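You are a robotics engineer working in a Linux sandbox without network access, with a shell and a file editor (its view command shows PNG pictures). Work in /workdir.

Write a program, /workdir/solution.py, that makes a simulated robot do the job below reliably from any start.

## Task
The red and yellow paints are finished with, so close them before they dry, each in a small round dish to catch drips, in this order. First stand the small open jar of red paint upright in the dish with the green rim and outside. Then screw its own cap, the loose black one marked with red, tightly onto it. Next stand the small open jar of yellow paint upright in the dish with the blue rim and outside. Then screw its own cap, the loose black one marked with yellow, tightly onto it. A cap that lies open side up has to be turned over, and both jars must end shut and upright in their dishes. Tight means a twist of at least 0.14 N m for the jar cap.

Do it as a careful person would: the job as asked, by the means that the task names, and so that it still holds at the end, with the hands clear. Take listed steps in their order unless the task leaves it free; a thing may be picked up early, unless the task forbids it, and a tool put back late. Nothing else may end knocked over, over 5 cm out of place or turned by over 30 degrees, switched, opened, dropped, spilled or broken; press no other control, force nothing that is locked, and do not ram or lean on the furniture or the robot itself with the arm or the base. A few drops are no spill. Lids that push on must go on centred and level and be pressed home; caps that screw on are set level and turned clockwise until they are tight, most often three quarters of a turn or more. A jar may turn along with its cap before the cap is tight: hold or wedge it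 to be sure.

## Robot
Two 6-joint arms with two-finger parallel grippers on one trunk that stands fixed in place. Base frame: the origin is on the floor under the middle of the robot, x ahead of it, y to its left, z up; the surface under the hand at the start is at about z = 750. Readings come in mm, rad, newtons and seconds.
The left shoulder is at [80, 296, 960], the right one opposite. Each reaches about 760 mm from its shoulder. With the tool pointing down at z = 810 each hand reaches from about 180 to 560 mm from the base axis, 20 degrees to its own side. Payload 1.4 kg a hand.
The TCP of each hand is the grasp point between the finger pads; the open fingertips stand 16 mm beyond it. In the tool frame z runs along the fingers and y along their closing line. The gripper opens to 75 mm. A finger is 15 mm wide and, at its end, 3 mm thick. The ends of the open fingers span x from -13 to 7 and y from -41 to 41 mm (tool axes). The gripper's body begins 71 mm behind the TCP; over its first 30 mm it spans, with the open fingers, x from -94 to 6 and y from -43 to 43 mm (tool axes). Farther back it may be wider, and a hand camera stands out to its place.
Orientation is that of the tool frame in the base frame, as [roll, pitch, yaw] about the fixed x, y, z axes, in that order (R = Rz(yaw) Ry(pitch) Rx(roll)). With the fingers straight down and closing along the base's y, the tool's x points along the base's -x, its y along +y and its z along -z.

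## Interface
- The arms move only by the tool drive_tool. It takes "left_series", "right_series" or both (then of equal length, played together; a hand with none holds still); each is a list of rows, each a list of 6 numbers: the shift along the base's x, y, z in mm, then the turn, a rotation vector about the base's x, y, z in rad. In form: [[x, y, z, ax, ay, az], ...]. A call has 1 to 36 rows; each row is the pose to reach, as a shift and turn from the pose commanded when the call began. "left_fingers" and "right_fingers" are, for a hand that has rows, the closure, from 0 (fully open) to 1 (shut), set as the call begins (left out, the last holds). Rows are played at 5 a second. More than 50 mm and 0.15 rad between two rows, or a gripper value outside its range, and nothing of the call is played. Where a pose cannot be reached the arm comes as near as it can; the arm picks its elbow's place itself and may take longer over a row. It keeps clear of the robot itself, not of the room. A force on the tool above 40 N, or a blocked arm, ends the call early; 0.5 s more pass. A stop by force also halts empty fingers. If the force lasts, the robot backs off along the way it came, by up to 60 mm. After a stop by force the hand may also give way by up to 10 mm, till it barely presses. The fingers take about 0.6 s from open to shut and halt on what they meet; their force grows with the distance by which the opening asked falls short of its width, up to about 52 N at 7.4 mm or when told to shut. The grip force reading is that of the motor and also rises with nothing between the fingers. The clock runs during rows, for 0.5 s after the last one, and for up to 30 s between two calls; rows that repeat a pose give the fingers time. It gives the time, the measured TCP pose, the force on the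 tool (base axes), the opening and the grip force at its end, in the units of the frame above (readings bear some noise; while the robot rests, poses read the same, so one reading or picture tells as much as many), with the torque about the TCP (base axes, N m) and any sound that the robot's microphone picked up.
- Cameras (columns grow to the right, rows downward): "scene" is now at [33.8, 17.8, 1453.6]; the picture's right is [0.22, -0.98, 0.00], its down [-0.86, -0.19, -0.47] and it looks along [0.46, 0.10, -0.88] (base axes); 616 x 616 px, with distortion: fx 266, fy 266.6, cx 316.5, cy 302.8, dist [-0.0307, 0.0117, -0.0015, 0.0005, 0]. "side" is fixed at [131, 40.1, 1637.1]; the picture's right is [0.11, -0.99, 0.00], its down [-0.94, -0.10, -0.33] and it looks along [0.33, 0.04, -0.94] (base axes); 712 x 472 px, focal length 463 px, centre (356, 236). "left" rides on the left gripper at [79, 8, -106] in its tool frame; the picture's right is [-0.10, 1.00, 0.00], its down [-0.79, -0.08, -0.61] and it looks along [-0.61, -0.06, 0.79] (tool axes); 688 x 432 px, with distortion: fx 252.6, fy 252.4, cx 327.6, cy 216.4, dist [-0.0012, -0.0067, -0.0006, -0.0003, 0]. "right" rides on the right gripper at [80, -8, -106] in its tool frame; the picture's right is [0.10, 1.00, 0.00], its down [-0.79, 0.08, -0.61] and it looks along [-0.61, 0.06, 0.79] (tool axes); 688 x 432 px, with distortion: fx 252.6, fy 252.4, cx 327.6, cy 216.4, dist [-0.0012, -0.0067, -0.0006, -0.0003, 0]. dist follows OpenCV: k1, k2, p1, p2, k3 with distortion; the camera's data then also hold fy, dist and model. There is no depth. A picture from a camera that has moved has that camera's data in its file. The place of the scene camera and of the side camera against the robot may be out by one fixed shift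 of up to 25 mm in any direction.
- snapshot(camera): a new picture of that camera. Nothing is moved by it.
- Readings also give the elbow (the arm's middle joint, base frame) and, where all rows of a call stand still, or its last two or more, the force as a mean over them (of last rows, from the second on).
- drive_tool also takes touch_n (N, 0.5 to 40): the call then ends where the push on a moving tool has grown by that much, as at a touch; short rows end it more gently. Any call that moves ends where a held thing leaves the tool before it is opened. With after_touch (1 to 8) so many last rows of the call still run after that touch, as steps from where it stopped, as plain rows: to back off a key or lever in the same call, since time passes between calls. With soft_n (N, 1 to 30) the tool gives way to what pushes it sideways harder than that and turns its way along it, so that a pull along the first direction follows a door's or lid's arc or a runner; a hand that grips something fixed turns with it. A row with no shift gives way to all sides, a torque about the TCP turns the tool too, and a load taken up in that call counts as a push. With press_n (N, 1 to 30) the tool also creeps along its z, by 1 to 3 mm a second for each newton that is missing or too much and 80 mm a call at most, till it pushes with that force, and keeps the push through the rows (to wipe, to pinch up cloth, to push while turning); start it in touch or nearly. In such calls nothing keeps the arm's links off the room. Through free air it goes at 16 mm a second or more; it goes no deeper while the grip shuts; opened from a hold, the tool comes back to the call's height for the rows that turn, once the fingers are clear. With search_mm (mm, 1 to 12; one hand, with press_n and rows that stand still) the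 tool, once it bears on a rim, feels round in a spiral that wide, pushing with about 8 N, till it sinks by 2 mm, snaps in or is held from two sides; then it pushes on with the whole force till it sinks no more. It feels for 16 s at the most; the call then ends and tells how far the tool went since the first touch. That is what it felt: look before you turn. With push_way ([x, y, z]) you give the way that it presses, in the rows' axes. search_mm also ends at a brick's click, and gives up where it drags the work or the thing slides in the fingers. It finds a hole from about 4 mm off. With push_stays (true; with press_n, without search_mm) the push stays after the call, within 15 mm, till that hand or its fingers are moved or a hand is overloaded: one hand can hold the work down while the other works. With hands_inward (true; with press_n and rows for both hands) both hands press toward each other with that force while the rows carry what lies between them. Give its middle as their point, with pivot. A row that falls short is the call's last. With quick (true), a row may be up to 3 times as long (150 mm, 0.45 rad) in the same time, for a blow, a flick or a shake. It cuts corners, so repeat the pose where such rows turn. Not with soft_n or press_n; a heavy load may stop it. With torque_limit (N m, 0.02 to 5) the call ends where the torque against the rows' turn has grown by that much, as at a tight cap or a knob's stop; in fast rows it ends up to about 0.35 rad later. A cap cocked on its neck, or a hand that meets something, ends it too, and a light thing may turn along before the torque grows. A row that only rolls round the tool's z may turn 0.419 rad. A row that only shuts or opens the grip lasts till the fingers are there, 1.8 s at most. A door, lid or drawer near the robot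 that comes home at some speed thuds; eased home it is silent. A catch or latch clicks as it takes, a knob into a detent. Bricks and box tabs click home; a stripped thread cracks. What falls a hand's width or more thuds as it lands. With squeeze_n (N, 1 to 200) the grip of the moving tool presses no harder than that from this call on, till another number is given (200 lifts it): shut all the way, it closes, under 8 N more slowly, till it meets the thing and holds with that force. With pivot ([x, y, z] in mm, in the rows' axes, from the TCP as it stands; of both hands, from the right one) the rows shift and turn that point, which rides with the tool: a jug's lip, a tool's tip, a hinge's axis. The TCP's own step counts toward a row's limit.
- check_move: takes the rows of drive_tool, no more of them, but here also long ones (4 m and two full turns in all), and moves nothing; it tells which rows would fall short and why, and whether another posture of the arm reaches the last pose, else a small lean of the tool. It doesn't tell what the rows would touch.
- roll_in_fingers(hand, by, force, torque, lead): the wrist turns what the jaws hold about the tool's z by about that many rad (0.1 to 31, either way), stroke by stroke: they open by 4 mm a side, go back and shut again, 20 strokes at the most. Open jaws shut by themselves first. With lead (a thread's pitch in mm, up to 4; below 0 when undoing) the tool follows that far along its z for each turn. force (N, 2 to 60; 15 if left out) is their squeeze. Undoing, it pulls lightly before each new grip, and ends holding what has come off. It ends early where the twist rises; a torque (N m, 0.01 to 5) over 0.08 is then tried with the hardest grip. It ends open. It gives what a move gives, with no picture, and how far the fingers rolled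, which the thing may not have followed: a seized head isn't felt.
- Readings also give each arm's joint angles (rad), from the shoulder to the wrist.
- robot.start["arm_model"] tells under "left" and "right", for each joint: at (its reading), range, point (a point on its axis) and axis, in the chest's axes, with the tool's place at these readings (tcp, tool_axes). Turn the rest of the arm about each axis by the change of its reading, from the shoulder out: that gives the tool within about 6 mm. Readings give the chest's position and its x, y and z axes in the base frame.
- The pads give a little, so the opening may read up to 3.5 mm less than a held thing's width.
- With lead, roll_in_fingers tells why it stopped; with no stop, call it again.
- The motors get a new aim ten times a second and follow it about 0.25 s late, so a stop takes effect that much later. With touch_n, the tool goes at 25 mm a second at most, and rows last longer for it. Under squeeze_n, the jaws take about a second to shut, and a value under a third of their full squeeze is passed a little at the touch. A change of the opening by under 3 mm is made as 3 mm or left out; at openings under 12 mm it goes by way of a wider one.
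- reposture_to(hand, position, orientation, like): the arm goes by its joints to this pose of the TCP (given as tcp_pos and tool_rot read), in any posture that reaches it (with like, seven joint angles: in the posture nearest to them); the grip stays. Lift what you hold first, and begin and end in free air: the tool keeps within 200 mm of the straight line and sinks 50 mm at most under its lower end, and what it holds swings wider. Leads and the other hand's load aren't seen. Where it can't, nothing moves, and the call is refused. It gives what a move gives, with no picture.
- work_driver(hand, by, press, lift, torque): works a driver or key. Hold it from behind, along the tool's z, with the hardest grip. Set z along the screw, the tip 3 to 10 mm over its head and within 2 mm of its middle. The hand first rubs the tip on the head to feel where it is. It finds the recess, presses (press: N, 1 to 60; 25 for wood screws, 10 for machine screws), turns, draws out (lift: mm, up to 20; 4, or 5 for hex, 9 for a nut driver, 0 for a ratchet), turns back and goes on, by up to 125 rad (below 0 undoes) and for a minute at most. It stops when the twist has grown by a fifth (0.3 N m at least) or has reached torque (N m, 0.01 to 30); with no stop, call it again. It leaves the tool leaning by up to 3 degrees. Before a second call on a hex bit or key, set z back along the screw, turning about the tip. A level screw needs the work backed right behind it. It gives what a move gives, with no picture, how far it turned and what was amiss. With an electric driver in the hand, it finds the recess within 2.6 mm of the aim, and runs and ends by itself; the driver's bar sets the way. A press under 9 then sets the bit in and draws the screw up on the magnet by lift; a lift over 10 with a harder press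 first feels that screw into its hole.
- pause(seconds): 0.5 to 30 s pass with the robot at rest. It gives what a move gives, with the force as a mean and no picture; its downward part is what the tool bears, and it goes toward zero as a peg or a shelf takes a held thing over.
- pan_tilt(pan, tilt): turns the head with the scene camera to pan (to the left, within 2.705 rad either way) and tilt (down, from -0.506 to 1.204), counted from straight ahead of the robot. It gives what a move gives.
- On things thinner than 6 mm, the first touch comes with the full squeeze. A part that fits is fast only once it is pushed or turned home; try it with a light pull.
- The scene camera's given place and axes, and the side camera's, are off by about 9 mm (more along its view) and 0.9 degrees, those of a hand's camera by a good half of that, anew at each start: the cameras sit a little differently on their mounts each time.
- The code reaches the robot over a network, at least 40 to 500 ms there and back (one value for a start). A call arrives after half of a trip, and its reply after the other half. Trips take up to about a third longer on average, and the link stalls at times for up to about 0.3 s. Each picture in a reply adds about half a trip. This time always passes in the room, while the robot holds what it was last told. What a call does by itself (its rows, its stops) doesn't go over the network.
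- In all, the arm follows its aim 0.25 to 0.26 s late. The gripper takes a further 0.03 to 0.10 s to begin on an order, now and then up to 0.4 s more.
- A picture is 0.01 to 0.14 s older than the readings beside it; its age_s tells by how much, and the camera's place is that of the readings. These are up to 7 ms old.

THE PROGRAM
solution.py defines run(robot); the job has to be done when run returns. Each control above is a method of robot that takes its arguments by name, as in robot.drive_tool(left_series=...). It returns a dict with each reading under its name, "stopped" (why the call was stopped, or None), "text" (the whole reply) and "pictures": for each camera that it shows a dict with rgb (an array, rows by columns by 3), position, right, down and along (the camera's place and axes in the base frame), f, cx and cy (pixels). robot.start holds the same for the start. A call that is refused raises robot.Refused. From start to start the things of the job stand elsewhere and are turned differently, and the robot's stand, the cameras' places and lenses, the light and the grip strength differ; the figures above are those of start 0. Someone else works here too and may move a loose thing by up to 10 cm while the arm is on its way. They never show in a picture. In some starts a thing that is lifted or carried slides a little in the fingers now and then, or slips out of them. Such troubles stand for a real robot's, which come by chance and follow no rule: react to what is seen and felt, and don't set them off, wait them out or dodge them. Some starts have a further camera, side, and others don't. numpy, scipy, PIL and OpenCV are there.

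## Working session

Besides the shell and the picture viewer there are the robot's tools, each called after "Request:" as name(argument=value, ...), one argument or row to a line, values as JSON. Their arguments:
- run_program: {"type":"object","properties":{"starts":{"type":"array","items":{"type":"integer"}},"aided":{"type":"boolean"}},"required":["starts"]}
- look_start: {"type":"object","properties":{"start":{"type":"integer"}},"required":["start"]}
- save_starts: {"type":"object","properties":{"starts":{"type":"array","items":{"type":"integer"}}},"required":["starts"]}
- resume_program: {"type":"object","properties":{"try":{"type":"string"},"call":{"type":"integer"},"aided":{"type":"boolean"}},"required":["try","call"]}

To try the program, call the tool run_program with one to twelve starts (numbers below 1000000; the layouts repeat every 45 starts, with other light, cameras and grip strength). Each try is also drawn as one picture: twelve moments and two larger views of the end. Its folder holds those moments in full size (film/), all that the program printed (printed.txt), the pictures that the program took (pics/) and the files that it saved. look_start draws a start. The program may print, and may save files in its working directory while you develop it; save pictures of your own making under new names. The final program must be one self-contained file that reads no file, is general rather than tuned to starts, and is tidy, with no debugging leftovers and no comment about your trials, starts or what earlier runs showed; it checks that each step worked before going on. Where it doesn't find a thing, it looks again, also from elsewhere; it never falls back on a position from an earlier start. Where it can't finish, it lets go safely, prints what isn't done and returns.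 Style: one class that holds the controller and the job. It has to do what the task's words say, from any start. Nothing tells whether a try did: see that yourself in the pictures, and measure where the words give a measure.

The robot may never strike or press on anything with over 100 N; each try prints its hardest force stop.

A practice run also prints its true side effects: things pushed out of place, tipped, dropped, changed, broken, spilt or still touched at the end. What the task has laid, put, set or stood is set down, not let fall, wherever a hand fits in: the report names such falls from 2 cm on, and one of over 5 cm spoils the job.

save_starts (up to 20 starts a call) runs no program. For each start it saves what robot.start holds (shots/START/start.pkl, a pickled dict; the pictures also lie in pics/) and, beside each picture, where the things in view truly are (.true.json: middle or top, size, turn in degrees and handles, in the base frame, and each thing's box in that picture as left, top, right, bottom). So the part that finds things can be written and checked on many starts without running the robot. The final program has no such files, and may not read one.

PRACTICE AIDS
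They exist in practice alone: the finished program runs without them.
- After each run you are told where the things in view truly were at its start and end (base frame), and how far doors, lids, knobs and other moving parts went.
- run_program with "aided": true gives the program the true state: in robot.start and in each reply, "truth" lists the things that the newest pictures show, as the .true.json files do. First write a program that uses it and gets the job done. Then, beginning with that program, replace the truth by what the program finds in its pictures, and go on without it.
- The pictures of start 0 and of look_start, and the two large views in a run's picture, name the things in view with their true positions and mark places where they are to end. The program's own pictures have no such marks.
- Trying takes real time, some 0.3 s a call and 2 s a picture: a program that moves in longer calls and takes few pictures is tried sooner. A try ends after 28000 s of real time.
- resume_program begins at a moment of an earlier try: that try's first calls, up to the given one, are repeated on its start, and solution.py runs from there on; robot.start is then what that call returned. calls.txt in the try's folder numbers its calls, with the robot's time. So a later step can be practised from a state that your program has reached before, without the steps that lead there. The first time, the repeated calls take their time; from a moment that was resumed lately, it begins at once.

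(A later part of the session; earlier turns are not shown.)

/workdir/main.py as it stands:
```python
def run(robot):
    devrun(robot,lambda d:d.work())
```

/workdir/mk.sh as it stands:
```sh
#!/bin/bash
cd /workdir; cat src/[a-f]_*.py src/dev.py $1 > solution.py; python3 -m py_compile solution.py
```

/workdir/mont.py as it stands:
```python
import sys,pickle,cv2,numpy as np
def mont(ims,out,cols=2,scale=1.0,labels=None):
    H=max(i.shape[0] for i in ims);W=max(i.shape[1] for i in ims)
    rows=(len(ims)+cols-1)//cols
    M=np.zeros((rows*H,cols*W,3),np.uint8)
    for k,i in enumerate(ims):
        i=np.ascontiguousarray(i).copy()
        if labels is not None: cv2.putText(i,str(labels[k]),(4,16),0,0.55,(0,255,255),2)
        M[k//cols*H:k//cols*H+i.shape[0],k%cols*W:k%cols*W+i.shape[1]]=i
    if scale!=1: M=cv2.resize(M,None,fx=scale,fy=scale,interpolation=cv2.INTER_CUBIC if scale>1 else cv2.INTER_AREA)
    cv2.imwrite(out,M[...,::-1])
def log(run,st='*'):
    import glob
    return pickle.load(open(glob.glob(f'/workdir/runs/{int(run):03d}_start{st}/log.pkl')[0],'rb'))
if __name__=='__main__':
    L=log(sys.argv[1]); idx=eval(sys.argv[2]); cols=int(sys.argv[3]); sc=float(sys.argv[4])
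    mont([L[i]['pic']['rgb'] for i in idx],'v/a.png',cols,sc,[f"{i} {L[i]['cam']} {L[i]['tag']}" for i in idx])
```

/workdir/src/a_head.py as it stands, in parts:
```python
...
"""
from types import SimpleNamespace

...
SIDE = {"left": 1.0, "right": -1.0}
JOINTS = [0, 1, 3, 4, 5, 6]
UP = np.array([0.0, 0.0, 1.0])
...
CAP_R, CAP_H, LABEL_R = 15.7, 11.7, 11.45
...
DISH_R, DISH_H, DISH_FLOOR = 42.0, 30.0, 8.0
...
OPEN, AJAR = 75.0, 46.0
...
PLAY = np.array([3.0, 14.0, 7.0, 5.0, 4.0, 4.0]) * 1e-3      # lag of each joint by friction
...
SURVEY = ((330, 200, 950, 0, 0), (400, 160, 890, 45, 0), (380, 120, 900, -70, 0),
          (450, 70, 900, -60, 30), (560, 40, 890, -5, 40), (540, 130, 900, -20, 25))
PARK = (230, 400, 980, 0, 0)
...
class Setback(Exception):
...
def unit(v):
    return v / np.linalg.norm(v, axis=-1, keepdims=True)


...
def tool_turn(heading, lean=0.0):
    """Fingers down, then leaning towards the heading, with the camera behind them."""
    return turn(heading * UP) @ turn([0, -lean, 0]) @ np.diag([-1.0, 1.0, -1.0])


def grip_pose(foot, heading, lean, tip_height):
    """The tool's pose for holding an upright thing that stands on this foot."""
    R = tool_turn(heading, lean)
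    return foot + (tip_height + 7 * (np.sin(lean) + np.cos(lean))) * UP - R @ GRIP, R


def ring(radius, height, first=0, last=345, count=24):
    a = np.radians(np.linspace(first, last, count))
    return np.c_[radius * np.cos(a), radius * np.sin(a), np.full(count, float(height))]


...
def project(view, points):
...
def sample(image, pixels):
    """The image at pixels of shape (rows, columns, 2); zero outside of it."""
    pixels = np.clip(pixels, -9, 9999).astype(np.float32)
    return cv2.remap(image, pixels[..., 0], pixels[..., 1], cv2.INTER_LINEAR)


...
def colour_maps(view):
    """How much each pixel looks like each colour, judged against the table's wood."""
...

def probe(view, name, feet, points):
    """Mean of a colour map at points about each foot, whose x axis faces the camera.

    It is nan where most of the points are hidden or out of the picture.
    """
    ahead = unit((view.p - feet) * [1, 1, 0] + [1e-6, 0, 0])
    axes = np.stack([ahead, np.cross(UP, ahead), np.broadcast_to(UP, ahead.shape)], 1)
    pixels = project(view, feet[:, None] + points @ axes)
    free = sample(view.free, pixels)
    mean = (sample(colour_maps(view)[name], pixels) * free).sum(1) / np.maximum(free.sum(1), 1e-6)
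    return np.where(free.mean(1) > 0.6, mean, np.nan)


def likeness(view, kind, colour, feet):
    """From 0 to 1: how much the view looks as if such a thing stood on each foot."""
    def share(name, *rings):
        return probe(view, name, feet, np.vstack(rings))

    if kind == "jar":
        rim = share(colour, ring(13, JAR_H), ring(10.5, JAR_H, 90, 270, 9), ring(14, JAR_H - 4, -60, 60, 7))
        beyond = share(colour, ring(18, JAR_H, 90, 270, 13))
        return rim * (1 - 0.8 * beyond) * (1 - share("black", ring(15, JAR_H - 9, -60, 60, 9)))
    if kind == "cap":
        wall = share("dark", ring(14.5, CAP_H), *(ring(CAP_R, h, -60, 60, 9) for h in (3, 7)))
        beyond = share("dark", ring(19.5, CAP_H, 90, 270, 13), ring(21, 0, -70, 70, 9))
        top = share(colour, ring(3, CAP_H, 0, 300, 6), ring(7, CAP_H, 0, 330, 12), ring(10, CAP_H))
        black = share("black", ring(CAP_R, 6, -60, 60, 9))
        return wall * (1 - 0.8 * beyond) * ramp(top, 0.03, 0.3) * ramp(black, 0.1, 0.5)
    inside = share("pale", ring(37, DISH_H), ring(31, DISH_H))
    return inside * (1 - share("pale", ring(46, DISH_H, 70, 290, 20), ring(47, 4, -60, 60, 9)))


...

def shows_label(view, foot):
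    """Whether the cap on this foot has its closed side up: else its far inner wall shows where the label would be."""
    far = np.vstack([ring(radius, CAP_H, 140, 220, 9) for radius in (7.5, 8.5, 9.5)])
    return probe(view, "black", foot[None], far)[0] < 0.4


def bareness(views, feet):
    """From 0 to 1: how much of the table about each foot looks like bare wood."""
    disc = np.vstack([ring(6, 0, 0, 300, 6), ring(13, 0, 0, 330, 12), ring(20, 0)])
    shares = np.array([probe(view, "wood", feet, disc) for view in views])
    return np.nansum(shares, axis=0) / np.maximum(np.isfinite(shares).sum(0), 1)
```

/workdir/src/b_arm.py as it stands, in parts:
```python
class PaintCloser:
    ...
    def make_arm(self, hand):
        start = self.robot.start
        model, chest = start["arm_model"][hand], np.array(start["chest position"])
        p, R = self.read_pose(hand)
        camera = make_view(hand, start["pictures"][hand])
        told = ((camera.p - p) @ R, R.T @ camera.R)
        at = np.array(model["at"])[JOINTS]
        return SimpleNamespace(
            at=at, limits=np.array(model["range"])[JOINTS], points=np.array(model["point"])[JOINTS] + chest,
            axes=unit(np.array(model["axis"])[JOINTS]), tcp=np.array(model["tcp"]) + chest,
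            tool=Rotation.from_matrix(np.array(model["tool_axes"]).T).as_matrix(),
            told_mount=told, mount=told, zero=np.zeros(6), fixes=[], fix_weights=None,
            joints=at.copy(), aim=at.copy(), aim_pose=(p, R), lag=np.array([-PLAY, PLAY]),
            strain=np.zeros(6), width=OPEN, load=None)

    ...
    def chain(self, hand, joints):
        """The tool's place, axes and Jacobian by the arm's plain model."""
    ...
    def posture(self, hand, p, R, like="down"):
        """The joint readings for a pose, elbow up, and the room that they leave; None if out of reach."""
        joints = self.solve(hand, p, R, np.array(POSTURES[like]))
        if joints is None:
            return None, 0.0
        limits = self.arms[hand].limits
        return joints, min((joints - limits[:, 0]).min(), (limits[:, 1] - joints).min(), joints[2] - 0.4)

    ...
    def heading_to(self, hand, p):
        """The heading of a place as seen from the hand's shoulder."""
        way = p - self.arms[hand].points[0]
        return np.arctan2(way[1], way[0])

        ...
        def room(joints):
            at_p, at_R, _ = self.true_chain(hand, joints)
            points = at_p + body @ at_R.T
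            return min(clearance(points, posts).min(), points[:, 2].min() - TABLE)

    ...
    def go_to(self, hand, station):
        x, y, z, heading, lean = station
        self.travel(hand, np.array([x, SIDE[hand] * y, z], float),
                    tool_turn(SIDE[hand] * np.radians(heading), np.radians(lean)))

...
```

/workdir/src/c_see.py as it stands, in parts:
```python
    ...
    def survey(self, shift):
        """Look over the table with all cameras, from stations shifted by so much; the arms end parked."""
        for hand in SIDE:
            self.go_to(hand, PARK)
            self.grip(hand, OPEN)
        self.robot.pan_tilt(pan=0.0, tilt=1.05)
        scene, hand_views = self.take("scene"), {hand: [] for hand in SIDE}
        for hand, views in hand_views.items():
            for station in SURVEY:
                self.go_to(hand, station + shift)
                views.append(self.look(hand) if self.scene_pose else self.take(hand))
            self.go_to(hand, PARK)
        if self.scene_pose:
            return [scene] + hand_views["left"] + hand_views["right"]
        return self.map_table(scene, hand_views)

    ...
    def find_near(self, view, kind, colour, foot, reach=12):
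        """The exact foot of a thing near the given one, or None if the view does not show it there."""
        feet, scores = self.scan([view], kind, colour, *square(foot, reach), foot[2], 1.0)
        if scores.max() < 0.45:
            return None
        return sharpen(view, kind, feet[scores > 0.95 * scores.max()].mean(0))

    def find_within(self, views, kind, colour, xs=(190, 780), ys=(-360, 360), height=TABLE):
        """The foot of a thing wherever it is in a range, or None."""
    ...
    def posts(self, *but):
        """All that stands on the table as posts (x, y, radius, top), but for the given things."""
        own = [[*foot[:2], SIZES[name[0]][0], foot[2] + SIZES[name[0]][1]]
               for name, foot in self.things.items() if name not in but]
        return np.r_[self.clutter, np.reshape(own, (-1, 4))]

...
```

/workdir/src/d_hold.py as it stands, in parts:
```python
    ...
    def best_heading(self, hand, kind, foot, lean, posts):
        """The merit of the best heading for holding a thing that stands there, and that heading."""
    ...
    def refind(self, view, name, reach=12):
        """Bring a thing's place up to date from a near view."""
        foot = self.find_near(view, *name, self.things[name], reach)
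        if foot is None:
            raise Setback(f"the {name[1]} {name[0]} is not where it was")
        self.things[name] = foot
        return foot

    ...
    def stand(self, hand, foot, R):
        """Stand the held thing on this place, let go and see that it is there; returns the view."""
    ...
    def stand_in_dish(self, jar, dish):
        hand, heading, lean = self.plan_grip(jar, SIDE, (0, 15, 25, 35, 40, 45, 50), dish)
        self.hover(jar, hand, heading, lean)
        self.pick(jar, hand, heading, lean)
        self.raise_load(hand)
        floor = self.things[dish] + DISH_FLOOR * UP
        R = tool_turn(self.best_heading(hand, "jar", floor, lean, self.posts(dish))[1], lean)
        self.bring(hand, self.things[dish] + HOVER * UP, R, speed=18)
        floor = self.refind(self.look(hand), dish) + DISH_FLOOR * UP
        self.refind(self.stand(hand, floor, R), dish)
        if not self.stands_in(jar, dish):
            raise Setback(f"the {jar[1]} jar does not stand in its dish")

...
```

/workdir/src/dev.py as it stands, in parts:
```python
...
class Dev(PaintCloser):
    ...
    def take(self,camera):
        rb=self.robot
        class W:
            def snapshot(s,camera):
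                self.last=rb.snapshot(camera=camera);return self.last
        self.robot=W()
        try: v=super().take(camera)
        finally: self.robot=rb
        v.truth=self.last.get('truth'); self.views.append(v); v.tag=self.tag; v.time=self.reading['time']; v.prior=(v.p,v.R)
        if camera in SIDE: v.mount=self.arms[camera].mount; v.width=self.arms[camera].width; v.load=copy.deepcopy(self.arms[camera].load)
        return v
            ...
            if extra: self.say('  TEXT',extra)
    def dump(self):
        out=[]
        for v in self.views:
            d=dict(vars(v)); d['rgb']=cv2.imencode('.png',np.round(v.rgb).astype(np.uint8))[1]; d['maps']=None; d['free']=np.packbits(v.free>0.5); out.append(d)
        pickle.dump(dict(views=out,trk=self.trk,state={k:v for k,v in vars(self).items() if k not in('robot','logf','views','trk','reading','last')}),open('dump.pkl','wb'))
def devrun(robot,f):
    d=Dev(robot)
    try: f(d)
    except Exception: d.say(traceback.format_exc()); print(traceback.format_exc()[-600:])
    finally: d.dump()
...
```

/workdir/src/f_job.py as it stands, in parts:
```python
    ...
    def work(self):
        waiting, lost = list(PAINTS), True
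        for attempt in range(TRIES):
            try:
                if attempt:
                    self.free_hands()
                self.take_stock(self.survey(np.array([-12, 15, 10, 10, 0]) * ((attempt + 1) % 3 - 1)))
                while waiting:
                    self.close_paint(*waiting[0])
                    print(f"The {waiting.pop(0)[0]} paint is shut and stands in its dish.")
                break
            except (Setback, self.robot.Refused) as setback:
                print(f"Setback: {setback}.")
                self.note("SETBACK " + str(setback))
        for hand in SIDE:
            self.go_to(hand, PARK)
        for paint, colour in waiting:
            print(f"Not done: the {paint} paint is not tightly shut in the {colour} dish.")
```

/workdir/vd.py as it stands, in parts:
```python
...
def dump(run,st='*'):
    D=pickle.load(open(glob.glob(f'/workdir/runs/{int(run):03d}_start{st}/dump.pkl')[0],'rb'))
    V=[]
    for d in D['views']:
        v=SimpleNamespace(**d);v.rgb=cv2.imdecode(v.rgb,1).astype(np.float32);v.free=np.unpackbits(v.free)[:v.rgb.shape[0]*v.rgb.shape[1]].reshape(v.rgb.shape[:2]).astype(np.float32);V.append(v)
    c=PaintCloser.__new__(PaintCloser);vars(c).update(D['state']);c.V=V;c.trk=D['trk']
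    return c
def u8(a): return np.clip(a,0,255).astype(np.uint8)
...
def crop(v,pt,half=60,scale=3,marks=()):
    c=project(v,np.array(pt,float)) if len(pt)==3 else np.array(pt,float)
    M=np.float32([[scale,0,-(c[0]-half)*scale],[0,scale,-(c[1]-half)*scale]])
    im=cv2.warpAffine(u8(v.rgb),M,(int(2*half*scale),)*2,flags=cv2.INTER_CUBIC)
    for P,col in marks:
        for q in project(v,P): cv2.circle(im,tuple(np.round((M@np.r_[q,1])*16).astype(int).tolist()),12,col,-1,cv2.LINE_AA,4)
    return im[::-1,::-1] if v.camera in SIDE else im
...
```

```bash
cd /workdir; grep -v "find_within" runs/021_start1/dev.txt | cut -c1-230 | head -70
```

```text
  65.4 plan_grip [('jar', 'red'), (0, 15, 25, 35, 40, 45, 50), ('dish', 'green')] -> ['left', np.float64(-0.581327574590242), np.float64(0.6108652381980153)] cpu 4.9
 102.5   look 13 left spots 6 6 d [ 0.18  1.46 -1.05] [0.17 0.07 0.12]
 102.5 refind [('jar', 'red')] -> [553.47 -24.7  750.  ] cpu 0.0
 105.1   look 14 left spots 8 8 d [ 0.44  0.66 -0.16] [-0.08 -0.08  0.03]
 105.1 refind [('jar', 'red')] -> [553.43 -24.54 750.  ] cpu 0.0
 110.4 pick [('jar', 'red'), 'left', np.float64(-0.581327574590242), np.float64(0.6108652381980153)] -> None cpu 0.3
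 117.0   look 15 left spots 20 18 d [-0.44 -0.28  0.43] [-0.08  0.01 -0.14]
 117.0 refind [('dish', 'green')] -> [414.57  96.43 750.  ] cpu 0.1
 130.4 lower ['left', array([414.57,  96.43, 758.  ])] -> 757.4621284572929 cpu 0.1
 135.5   look 16 left spots 21 17 d [ 0.62  0.99 -0.16] [0.   0.   0.13]
 135.5 refind [('jar', 'red')] -> [415.38  97.01 758.  ] cpu 0.0
 135.5 SETBACK the green dish is not where it was
 153.9   look 18 left spots 25 24 d [0.3  0.67 0.24] [-0.14 -0.06  0.07]
 157.6   look 19 left spots 18 14 d [ 0.27 -0.56  0.02] [-0.16  0.02 -0.02]
 163.9   look 20 left spots 14 13 d [ 0.55  0.23 -0.29] [-0.13 -0.17  0.08]
 167.2   look 21 left spots 19 17 d [-0.28 -0.45  0.43] [ 0.05  0.08 -0.11]
 171.5   look 22 left spots 13 11 d [ 0.25  0.26 -0.54] [-0.09  0.03  0.02]
 174.7   look 23 left spots 19 14 d [-0.15 -1.01  0.46] [-0.07  0.05 -0.04]
 183.0   look 24 right spots 29 27 d [-1.02 -0.2  -0.28] [-0.02  0.11 -0.03]
 186.8   look 25 right spots 16 14 d [-0.09  0.65  0.03] [-0.11  0.26  0.07]
 193.1   look 26 right spots 15 12 d [ 0.18 -1.32 -0.1 ] [-0.03  0.15 -0.06]
 196.4   look 27 right spots 25 21 d [-0.55 -0.41 -1.42] [-0.23  0.1   0.3 ]
 200.8   look 28 right spots 17 12 d [ 0.57 -2.98 -1.54] [-0.42  0.3   0.05]
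 203.8   look 29 right spots 17 13 d [-0.86  1.04 -0.47] [0.02 0.12 0.17]
 209.1 plan_screwing [('jar', 'red'), ('dish', 'green')] -> namespace(hand='left', lean=np.float64(0.0), first=np.float64(0.8770668993614795), last=np.float64(-1.9154599038294475)) cpu 0.7
 209.1 plan_grip [('cap', 'red'), (30, 35, 40, 45)] -> ['right', np.float64(0.5803415001082128), np.float64(0.5235987755982988)] cpu 2.8
 238.5   look 30 right spots 14 13 d [ -6.37 -10.34  -4.48] [-0.65  0.43  0.15]
 238.5 refind [('cap', 'red')] -> [567.81  31.22 750.  ] cpu 0.1
 241.9   look 31 right spots 12 10 d [-1.14 -2.91  1.32] [-0.01  0.03  0.01]
 241.9 refind [('cap', 'red')] -> [567.75  31.   750.  ] cpu 0.1
 248.3 pick [('cap', 'red'), 'right', np.float64(0.5803415001082128), np.float64(0.5235987755982988)] -> None cpu 0.3
 250.1   TEXT ['stops so far: 1, the hardest at 40 N', 'stopped in row 6 (right hand): the force on the tool passed its limit at 40 N (the readings are from after the stop); the commanded pose is now the measured one']
 250.1   SETBACK the right arm stopped in row 6 (right hand): the force on the tool passed its limit at 40 N (the readings are from after the stop); the commanded pose is now the measured one [557.27  23.21  19.23] hd 33.0 tilt [2
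 251.8   TEXT ['stops so far: 2, the hardest at 40 N', 'stopped in row 5 (right hand): the force on the tool passed its limit at 40 N (the readings are from after the stop); the commanded pose is now the measured one']
 251.8   SETBACK the right arm stopped in row 5 (right hand): the force on the tool passed its limit at 40 N (the readings are from after the stop); the commanded pose is now the measured one [541.29  11.44  20.13] hd 32.9 tilt [6
 253.5   TEXT ['stops so far: 3, the hardest at 40 N', 'stopped in row 6 (right hand): the force on the tool passed its limit at 40 N (the readings are from after the stop); the commanded pose is now the measured one']
 253.5   SETBACK the right arm stopped in row 6 (right hand): the force on the tool passed its limit at 40 N (the readings are from after the stop); the commanded pose is now the measured one [535.78   8.17  37.58] hd 32.9 tilt [7
 259.9   TEXT ['stops so far: 3, the hardest at 40 N']
 261.2   TEXT ['stops so far: 3, the hardest at 40 N']
```

```bash
cd /workdir; tail -3 runs/021_start0/calls.txt | cut -c1-200; free -g | head -2; nproc; ./py vd.py 21 1 "[15,16,30,31]" 2 1.2
```

```text
269 632.7 s drive_tool
270 633.9 s drive_tool
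271 634.0 s snapshot
               total        used        free      shared  buff/cache   available
Mem:               3           0           3           0           0           3
2
```

View /workdir/v/a.png

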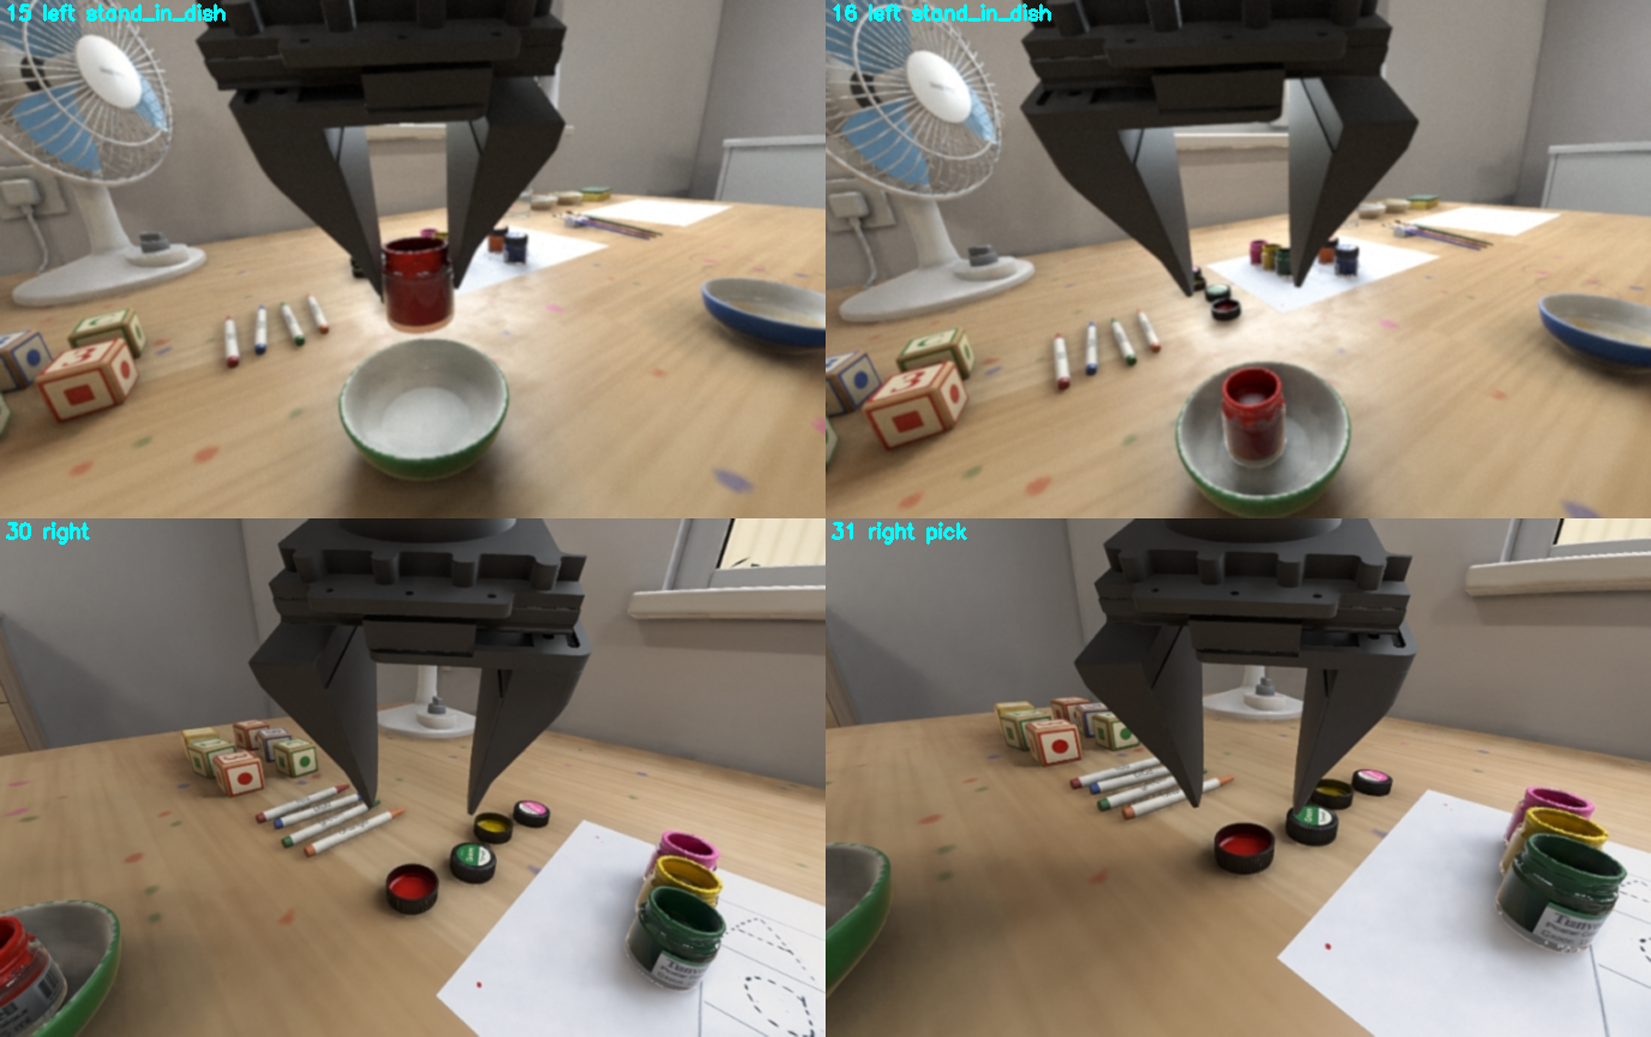

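View /workdir/runs/021_start1/film.png

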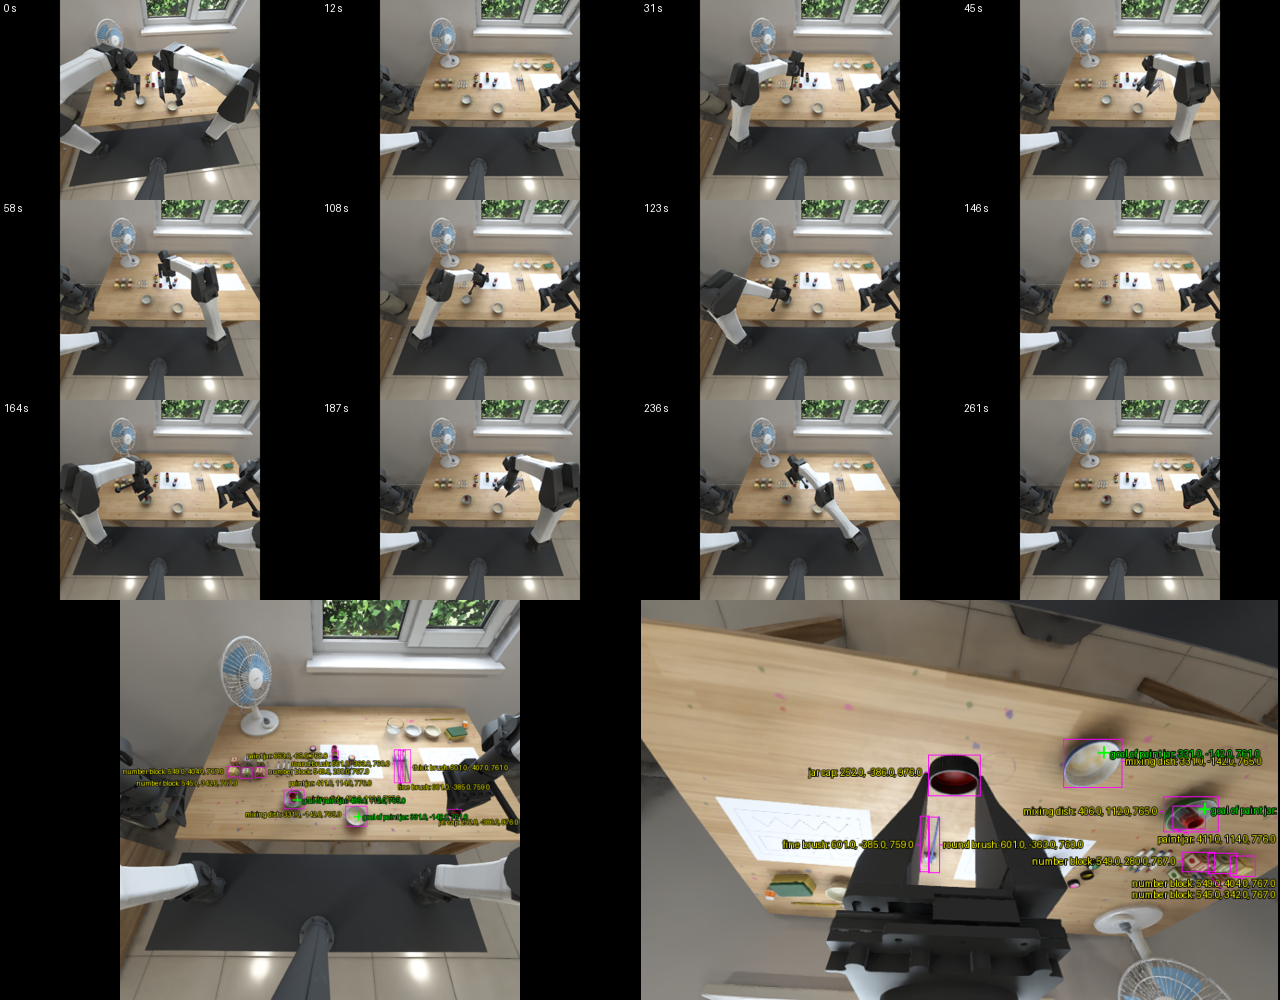

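```bash
cd /workdir; cat > /tmp/a.py <<'E'
from vd import *
c=dump(21,1)
for t in c.trk:
    if 225<t['t']<256 or 100<t['t']<113: print(t['t'],t['hand'],t['q'].round(2),((t['aim']-t['q'])*1000).round(),t['pose'][0].round(),t['F'])
print(c.arms['right'].limits.T,c.arms['right'].points)
E
./py /tmp/a.py
```

```text
101.0 left [0.52 0.95 1.03 0.61 1.54 0.02] [  4.  14. -14.  -0.   1.   4.] [548. -22. 849.] [-5.9, 4.2, 0.6]
102.5 left [0.52 0.96 1.02 0.61 1.54 0.02] [  5.  12. -10.  -0.   3.   4.] [549. -23. 849.] [-5.9, 3.8, 0.0]
105.1 left [0.52 0.99 1.07 0.53 1.54 0.02] [  5.  14.   8. -10.   7.   4.] [548. -22. 821.] [0.6, 0.3, 2.7]
107.9 left [0.52 1.06 1.12 0.42 1.54 0.02] [ 4. 13.  8. -8.  7.  3.] [549. -22. 779.] [0.1, 0.1, 1.3]
110.4 left [0.52 1.06 1.12 0.41 1.55 0.03] [ 4. 13.  6. -1.  5.  0.] [550. -22. 779.] [-2.8, 2.0, 2.0]
235.9 right [0.63 1.19 0.52 0.8  1.56 0.  ] [  7.  -3.  30. -17.   0.   6.] [565.  30. 843.] [-11.2, -8.7, -0.5]
237.0 right [0.63 1.21 0.52 0.8  1.56 0.  ] [  8. -31.  41. -25.   7.   6.] [564.  29. 838.] [11.9, 8.0, 0.0]
238.5 right [0.63 1.2  0.53 0.8  1.56 0.  ] [  7. -31.  37. -23.   7.   6.] [564.  29. 837.] [6.6, 4.8, 0.5]
241.9 right [0.64 1.29 0.51 0.72 1.57 0.01] [  4.   1.  24. -22.   3.   3.] [563.  29. 794.] [-1.6, -1.6, 1.1]
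244.5 right [0.64 1.32 0.54 0.65 1.56 0.01] [  3.   2.  26. -23.  -5.   2.] [564.  29. 772.] [-0.6, -0.2, 1.7]
245.8 right [0.64 1.32 0.55 0.64 1.56 0.01] [  3.   4.  19. -16.  -4.   1.] [564.  29. 770.] [-6.6, -4.4, 0.0]
248.3 right [0.64 1.33 0.54 0.65 1.56 0.01] [  3.  -1.  28. -17.  -2.   1.] [564.  30. 771.] [2.7, 1.0, 2.1]
250.1 right [0.64 1.3  0.5  0.76 1.56 0.02] [0. 0. 0. 0. 0. 0.] [555.  22. 790.] [-1.3, -0.9, -2.7]
251.8 right [0.63 1.29 0.49 0.85 1.56 0.01] [0. 0. 0. 0. 0. 0.] [541.  11. 791.] [2.6, 2.0, -1.3]
253.5 right [0.63 1.27 0.47 0.92 1.56 0.01] [0. 0. 0. 0. 0. 0.] [535.   8. 808.] [3.3, 2.6, -2.1]
[[-2.58 -1.54  0.03 -1.54  0.03 -2.06]
 [ 3.02  2.06  3.05  1.54  3.11  2.06]] [[  59.9 -300.   919.1]
 [  75.1 -287.   960. ]
 [ 108.4 -258.4 1220.3]
 [ 298.8  -95.3 1247.6]
 [ 329.6  -68.8 1174.2]
 [ 299.9  -94.  1138.3]]
```

```bash
cd /workdir; cat > /tmp/a.py <<'E'
from vd import *
c=dump(21,1);del c.V
cap=('cap','red');c.things[cap]=np.array([567.8,31.2,750]);
for h in SIDE:
  for lean in (30,35,40,45,50):
    l=np.radians(lean);m,hd=c.best_heading(h,'cap',c.things[cap],l,c.posts(cap));p,R=grip_pose(c.things[cap],hd,l,2);q,s=c.posture(h,p,R)
    print(h,lean,round(m,1),round(np.degrees(hd-c.heading_to(h,p))),None if q is None else q.round(2),round(s,2),round(c.room(h,p,R,AJAR,c.posts(cap)),1))
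for e in (0.3,0.4,0.5,0.6,0.7,0.8,0.9,1.0,1.2,1.5):
    q=np.array([0.6,1.2,e,0.7,1.57,0]);p,R,J=c.chain('right',q)
    M=np.linalg.inv(J.T/[1000,1000,1000,1,1,1])[:3]
    print(e,np.linalg.norm(p-c.arms['right'].points[1]).round(),(np.linalg.norm(M,axis=0)*PLAY*np.array([80,80,80,10,10,10])).round(1))
E
./py /tmp/a.py
```

```text
left 30 8.0 0 [0.43 1.08 1.09 0.52 1.55 0.02] 0.69 11.3
left 35 7.8 -5 [ 0.42  1.01  1.26  0.33  1.49 -0.06] 0.86 8.2
left 40 7.5 -15 [ 0.39  0.97  1.38  0.18  1.35 -0.21] 0.98 12.1
left 45 7.3 -20 [ 0.36  0.94  1.48  0.04  1.26 -0.28] 1.08 10.6
left 50 4.8 -20 [ 0.35  0.92  1.59 -0.14  1.22 -0.26] 1.14 5.5
right 30 -inf 0 [0.64 1.33 0.55 0.64 1.57 0.01] 0.15 6.6
right 35 7.7 -10 [0.66 1.15 0.93 0.36 1.68 0.17] 0.53 9.3
right 40 7.7 -10 [0.66 1.06 1.15 0.14 1.69 0.16] 0.75 9.2
right 45 7.7 -10 [ 0.66  1.01  1.32 -0.05  1.71  0.15] 0.92 9.3
right 50 5.4 0 [ 0.63  0.97  1.46 -0.26  1.56  0.01] 1.06 5.4
0.3 655.0 [ 0.4 71.7 73.3  3.4  0.1  0. ]
0.4 644.0 [ 0.4 26.8 27.3  1.3  0.1  0. ]
0.5 632.0 [ 0.4 16.6 16.8  0.8  0.   0.1]
0.6 619.0 [ 0.4 12.1 12.2  0.6  0.   0.1]
0.7 604.0 [0.4 9.6 9.5 0.4 0.  0.1]
0.8 588.0 [0.4 8.  7.9 0.4 0.  0.1]
0.9 570.0 [0.5 6.9 6.7 0.3 0.  0.1]
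1.0 551.0 [0.5 6.2 5.9 0.3 0.  0.1]
1.2 510.0 [0.5 5.2 4.7 0.2 0.  0.1]
1.5 440.0 [0.6 4.5 3.7 0.2 0.  0.1]
```

```bash
cd /workdir; cat > /tmp/a.py <<'E'
from vd import *
import re
ims=[];lab=[]
def feats(v,foot):
    def val(pts):
        ahead=unit((v.p-foot)*[1,1,0]);ax=np.array([ahead,np.cross(UP,ahead),UP])
        return sample(v.rgb,project(v,(foot+pts@ax)[None]))[0]
    far=val(np.vstack([ring(r,CAP_H,150,210,7) for r in (9,10)]));disc=val(np.vstack([ring(r,CAP_H) for r in (4,6,8,10)]))
    near=val(np.vstack([ring(r,CAP_H,-90,90,13) for r in (3,6,9)]))
    return np.median(far.max(1))/np.median(near.max(1)), np.percentile(disc.min(1)/disc.max(1)*(disc.max(1)>0.7*np.median(near.max(1))),85)
for run,st in((21,10),(21,1),(21,2),(11,0),(11,10)):
    c=dump(run,st);L=open(glob.glob(f'/workdir/runs/{run:03d}_start{st}/dev.txt')[0]).read().split('\n');k=None;n=0
    for l in L:
        m=re.search(r'look (\d+)',l)
        if m:k=int(m.group(1))
        m=re.search(r"refind \[\('cap', 'red'\)\] -> \[(.*?)\]",l)
        if m and n<7:
            n+=1;foot=np.array(m.group(1).split(),float);v=c.V[k];f=feats(v,foot)
            ims.append(crop(v,foot+6*UP,32,3.5));lab.append('%.2f %.2f a%d'%(*f,np.degrees(np.arccos(unit(v.p-foot)[2]))))
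    del c
mont(ims,'v/a.png',8,1,lab)
E
./py /tmp/a.py
```

```text
(no output)
```

View /workdir/v/a.png

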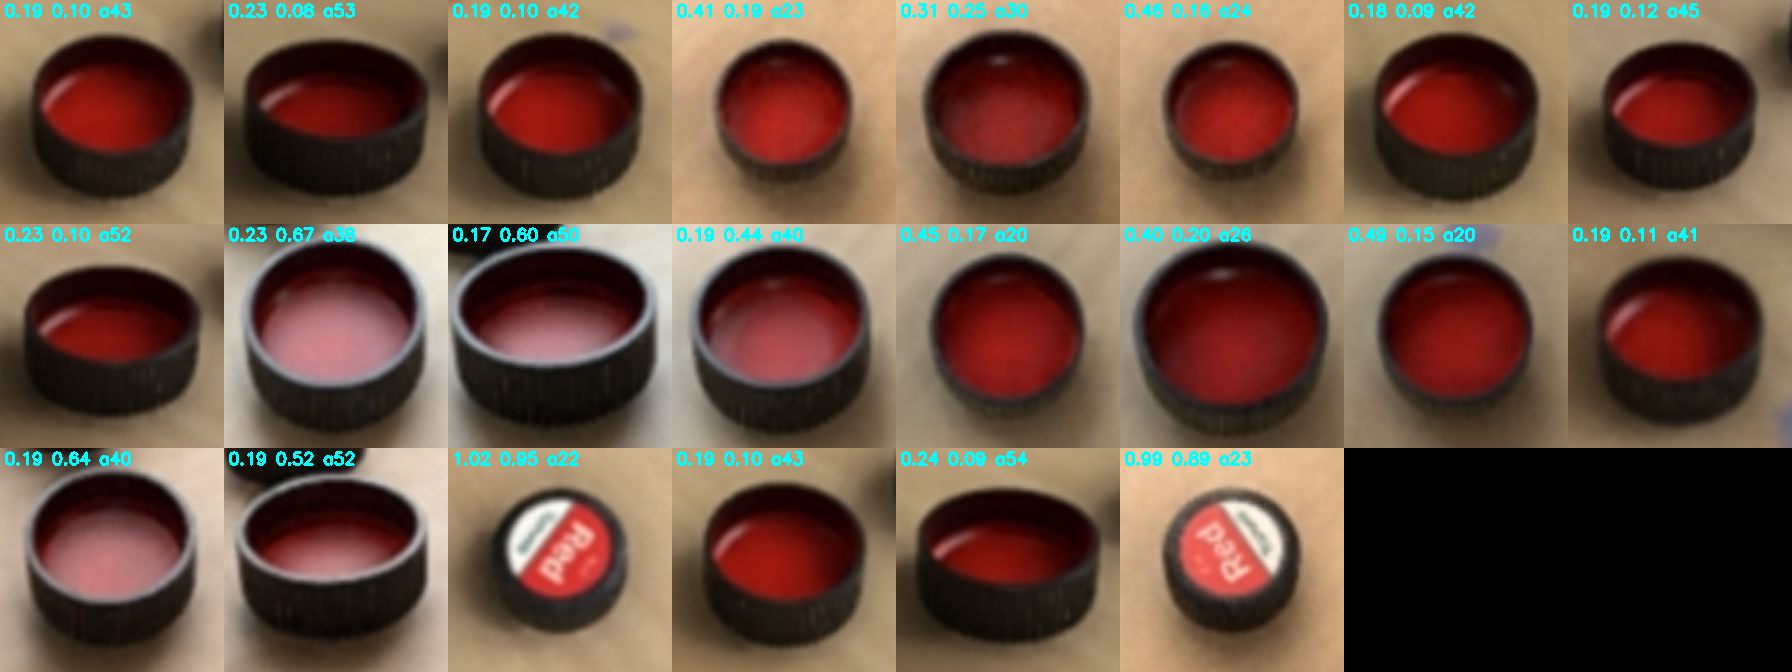

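```bash
cd /workdir; cat > ed.py <<'E'
def sub(f,a,b,n=1):
    f='/workdir/src/'+{'a':'a_head.py','b':'b_arm.py','c':'c_see.py','d':'d_hold.py','e':'e_screw.py','f':'f_job.py','dev':'dev.py'}[f]
    s=open(f).read();assert a in s,(f,a);open(f,'w').write(s.replace(a,b,n))
def cut(f,a,z,b):
    f='/workdir/src/'+{'a':'a_head.py','b':'b_arm.py','c':'c_see.py','d':'d_hold.py','e':'e_screw.py','f':'f_job.py','dev':'dev.py'}[f]
    s=open(f).read();i=s.index(a);j=s.index(z,i+1) if z else len(s);open(f,'w').write(s[:i]+b+s[j:])
E
python3 - <<'E'
from ed import *
cut('a','def shows_label','def bareness','''def shows_label(view, foot):
    """Whether the cap on this foot has its closed side up; else its dark inner wall shows at the far side."""
    def brightness(*rings):
        pixels = project(view, facing(view, foot[None], np.vstack(rings)))
        return np.median(sample(view.rgb, pixels).max(2))

    far = brightness(*(ring(radius, CAP_H, 150, 210, 7) for radius in (9, 10)))
    return far > 0.6 * brightness(*(ring(radius, CAP_H, -90, 90, 13) for radius in (3, 6, 9)))


''')
cut('a','def probe(','    free = sample(view.free, pixels)\n    mean','''def facing(view, feet, points):
    """Points about each foot, with their x axis towards the camera."""
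    ahead = unit((view.p - feet) * [1, 1, 0] + [1e-6, 0, 0])
    return feet[:, None] + points @ np.stack([ahead, np.cross(UP, ahead), np.broadcast_to(UP, ahead.shape)], 1)


def probe(view, name, feet, points):
    """Mean of a colour map at points about each foot; nan where most are hidden or out of the picture."""
    pixels = project(view, facing(view, feet, points))
''')
sub('b',"(limits[:, 1] - joints).min(), joints[2] - 0.4)","(limits[:, 1] - joints).min(), joints[2] - 0.7)")
sub('b',"        at = np.array(model[\"at\"])[JOINTS]\n","        at, limits = np.array(model[\"at\"])[JOINTS], np.array(model[\"range\"])[JOINTS]\n        limits[2, 0] = ELBOW_BEND\n")
sub('b',"at=at, limits=np.array(model[\"range\"])[JOINTS], points","at=at, limits=limits, points")
sub('b',"(limits[:, 1] - joints).min(), joints[2] - 0.7)","(limits[:, 1] - joints).min())")
sub('a',"PLAY = ","ELBOW_BEND = 0.68                                   # any straighter, and friction reads as a large force\nPLAY = ")
sub('d',"        self.refind(self.stand(hand, floor, R), dish)\n","        self.stand(hand, floor, R)\n")
cut('f','        for hand in SIDE:\n            self.go_to(hand, PARK)\n        for paint',None,'''        for paint, colour in waiting:
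            print(f"Not done: the {paint} paint is not tightly shut in the {colour} dish.")
        for step in (self.free_hands, *(partial(self.go_to, hand, PARK) for hand in SIDE)):
            with suppress(Setback, self.robot.Refused):
                step()
''')
sub('a','from types','from contextlib import suppress\nfrom functools import partial\nfrom types')
sub('dev',"v.truth=self.last.get('truth'); self.views.append(v);","v.truth=self.last.get('truth'); self.pack(); self.views.append(v);")
cut('dev','    def dump(self)','def devrun','''    def pack(self,all=False):
        for k,v in enumerate(self.views):
            if isinstance(v,dict) or (not all and (self.scene_pose is None or k>len(self.views)-14)): continue
            d=dict(vars(v)); d['rgb']=cv2.imencode('.png',np.round(v.rgb).astype(np.uint8))[1]; d['maps']=None; d['free']=np.packbits(v.free>0.5); self.views[k]=d
    def dump(self):
        self.pack(True)
        pickle.dump(dict(views=self.views,trk=self.trk,state={k:v for k,v in vars(self).items() if k not in('robot','logf','views','trk','reading','last')}),open('dump.pkl','wb'))
''')
E
./mk.sh main.py; cat > /tmp/a.py <<'E'
from vd import *
c=dump(21,1)
for k in (15,16):
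    v=c.V[k];f=np.array([[414.6,96.4,750]])
    print([probe(v,'pale',f,r).round(2) for r in (ring(37,DISH_H),ring(31,DISH_H),ring(46,DISH_H,70,290,20),ring(47,4,-60,60,9))])
for h in SIDE:
  for s in SURVEY:
    x,y,z,hd,l=s;print(c.posture(h,np.array([x,SIDE[h]*y,z]),tool_turn(SIDE[h]*np.radians(hd),np.radians(l)))[0].round(2))
M=[u8(255*colour_maps(c.V[k])['pale'])[::-1,::-1,None].repeat(3,2) for k in (15,16)];mont(M,'v/a.png',2,1)
E
./py /tmp/a.py
```

```text
[array([1.], dtype=float32), array([0.98], dtype=float32), array([0.67], dtype=float32), array([0.16], dtype=float32)]
[array([0.94], dtype=float32), array([0.65], dtype=float32), array([0.71], dtype=float32), array([nan], dtype=float32)]
[0.25 0.23 1.69 1.29 1.55 0.33]
[0.22 0.49 1.58 1.14 1.55 1.09]
[ 0.53  0.54  1.46  1.21  1.54 -0.62]
[ 0.42  0.47  1.6   0.68  1.27 -0.48]
[0.48 0.78 1.21 0.57 1.83 0.37]
[0.28 0.74 1.15 0.88 1.54 0.01]
[0.36 0.21 1.7  1.15 1.56 0.31]
[0.34 0.46 1.59 0.99 1.56 1.07]
[ 0.64  0.51  1.47  1.07  1.56 -0.64]
[ 0.53  0.44  1.61  0.54  1.29 -0.5 ]
[0.59 0.75 1.22 0.42 1.85 0.36]
[ 0.39  0.71  1.16  0.73  1.56 -0.  ]
```

View /workdir/v/a.png

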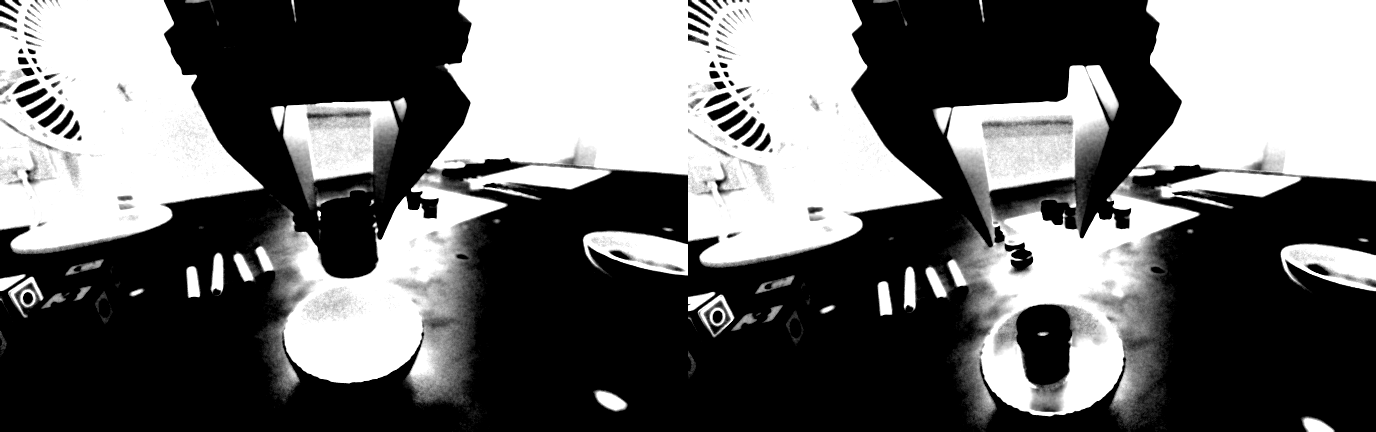

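```bash
cd /workdir; python3 - <<'E'
from ed import *
sub('a','''    return inside * (1 - share("pale", ring(46, DISH_H, 70, 290, 20), ring(47, 4, -60, 60, 9)))
''','''    wall = np.nan_to_num(share(colour, ring(DISH_R - 0.5, DISH_H - 2, -75, 75, 15)))
    return inside * (1 - share("pale", ring(46, DISH_H)) * (1 - 0.7 * wall))
''')
E
./mk.sh main.py; cat > /tmp/a.py <<'E'
from vd import *
for st in (1,2,10):
    c=dump(21,st)
    for n in (('dish','green'),('dish','blue')):
        print(st,n,c.things[n],c.find_within(c.V[:13],*n),[(float(likeness(v,*n,c.things[n][None])[0].round(2))) for v in c.V[:17]].__repr__().replace('nan','-')[:20],np.array([likeness(v,*n,c.things[n][None])[0] for v in c.V[:17]]))
    if st==1: print([c.find_near(c.V[k],'dish','green',np.array([420,90,750.])) for k in (15,16)])
    del c
E
./py /tmp/a.py
```

```text
1 ('dish', 'green') [411.6   95.93 750.  ] [410.5  95.5 750. ] [0.8899999856948853, [0.89 0.41 0.84 0.87  nan  nan  nan 1.    nan  nan 0.97  nan  nan  nan  nan 0.68 0.48]
1 ('dish', 'blue') [ 322.89 -154.67  750.  ] [ 322.2 -154.5  750. ] [0.25, 0.83999997377 [0.25 0.84  nan  nan 0.84  nan  nan 0.93 0.88 0.88  nan  nan  nan  nan  nan 0.85 0.82]
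[array([409.88,  95.46, 750.  ]), array([409.62,  95.42, 750.  ])]
2 ('dish', 'green') [397.5  80.  750. ] [397.12  78.88 750.  ] [0.8999999761581421, [0.9  0.64 0.64 0.94  nan  nan  nan 1.    nan  nan 0.99  nan  nan  nan  nan 1.   0.92]
2 ('dish', 'blue') [ 301.   -139.29  750.  ] [ 300. -139.  750.] [0.46000000834465027 [0.46  nan  nan  nan 0.7   nan  nan 0.96  nan 0.9   nan  nan  nan  nan  nan  nan  nan]
10 ('dish', 'green') [267.43 146.17 750.  ] [267.12 146.   750.  ] [0.9800000190734863, [0.98 1.    nan 1.    nan  nan  nan 0.99  nan  nan 0.99  nan  nan  nan  nan 1.   0.88]
10 ('dish', 'blue') [ 318.89 -134.67  750.  ] [ 411.  -100.5  750. ] [0.07999999821186066 [0.08 0.    nan  nan 0.    nan  nan 0.04  nan 0.03  nan  nan  nan  nan  nan  nan  nan]
```

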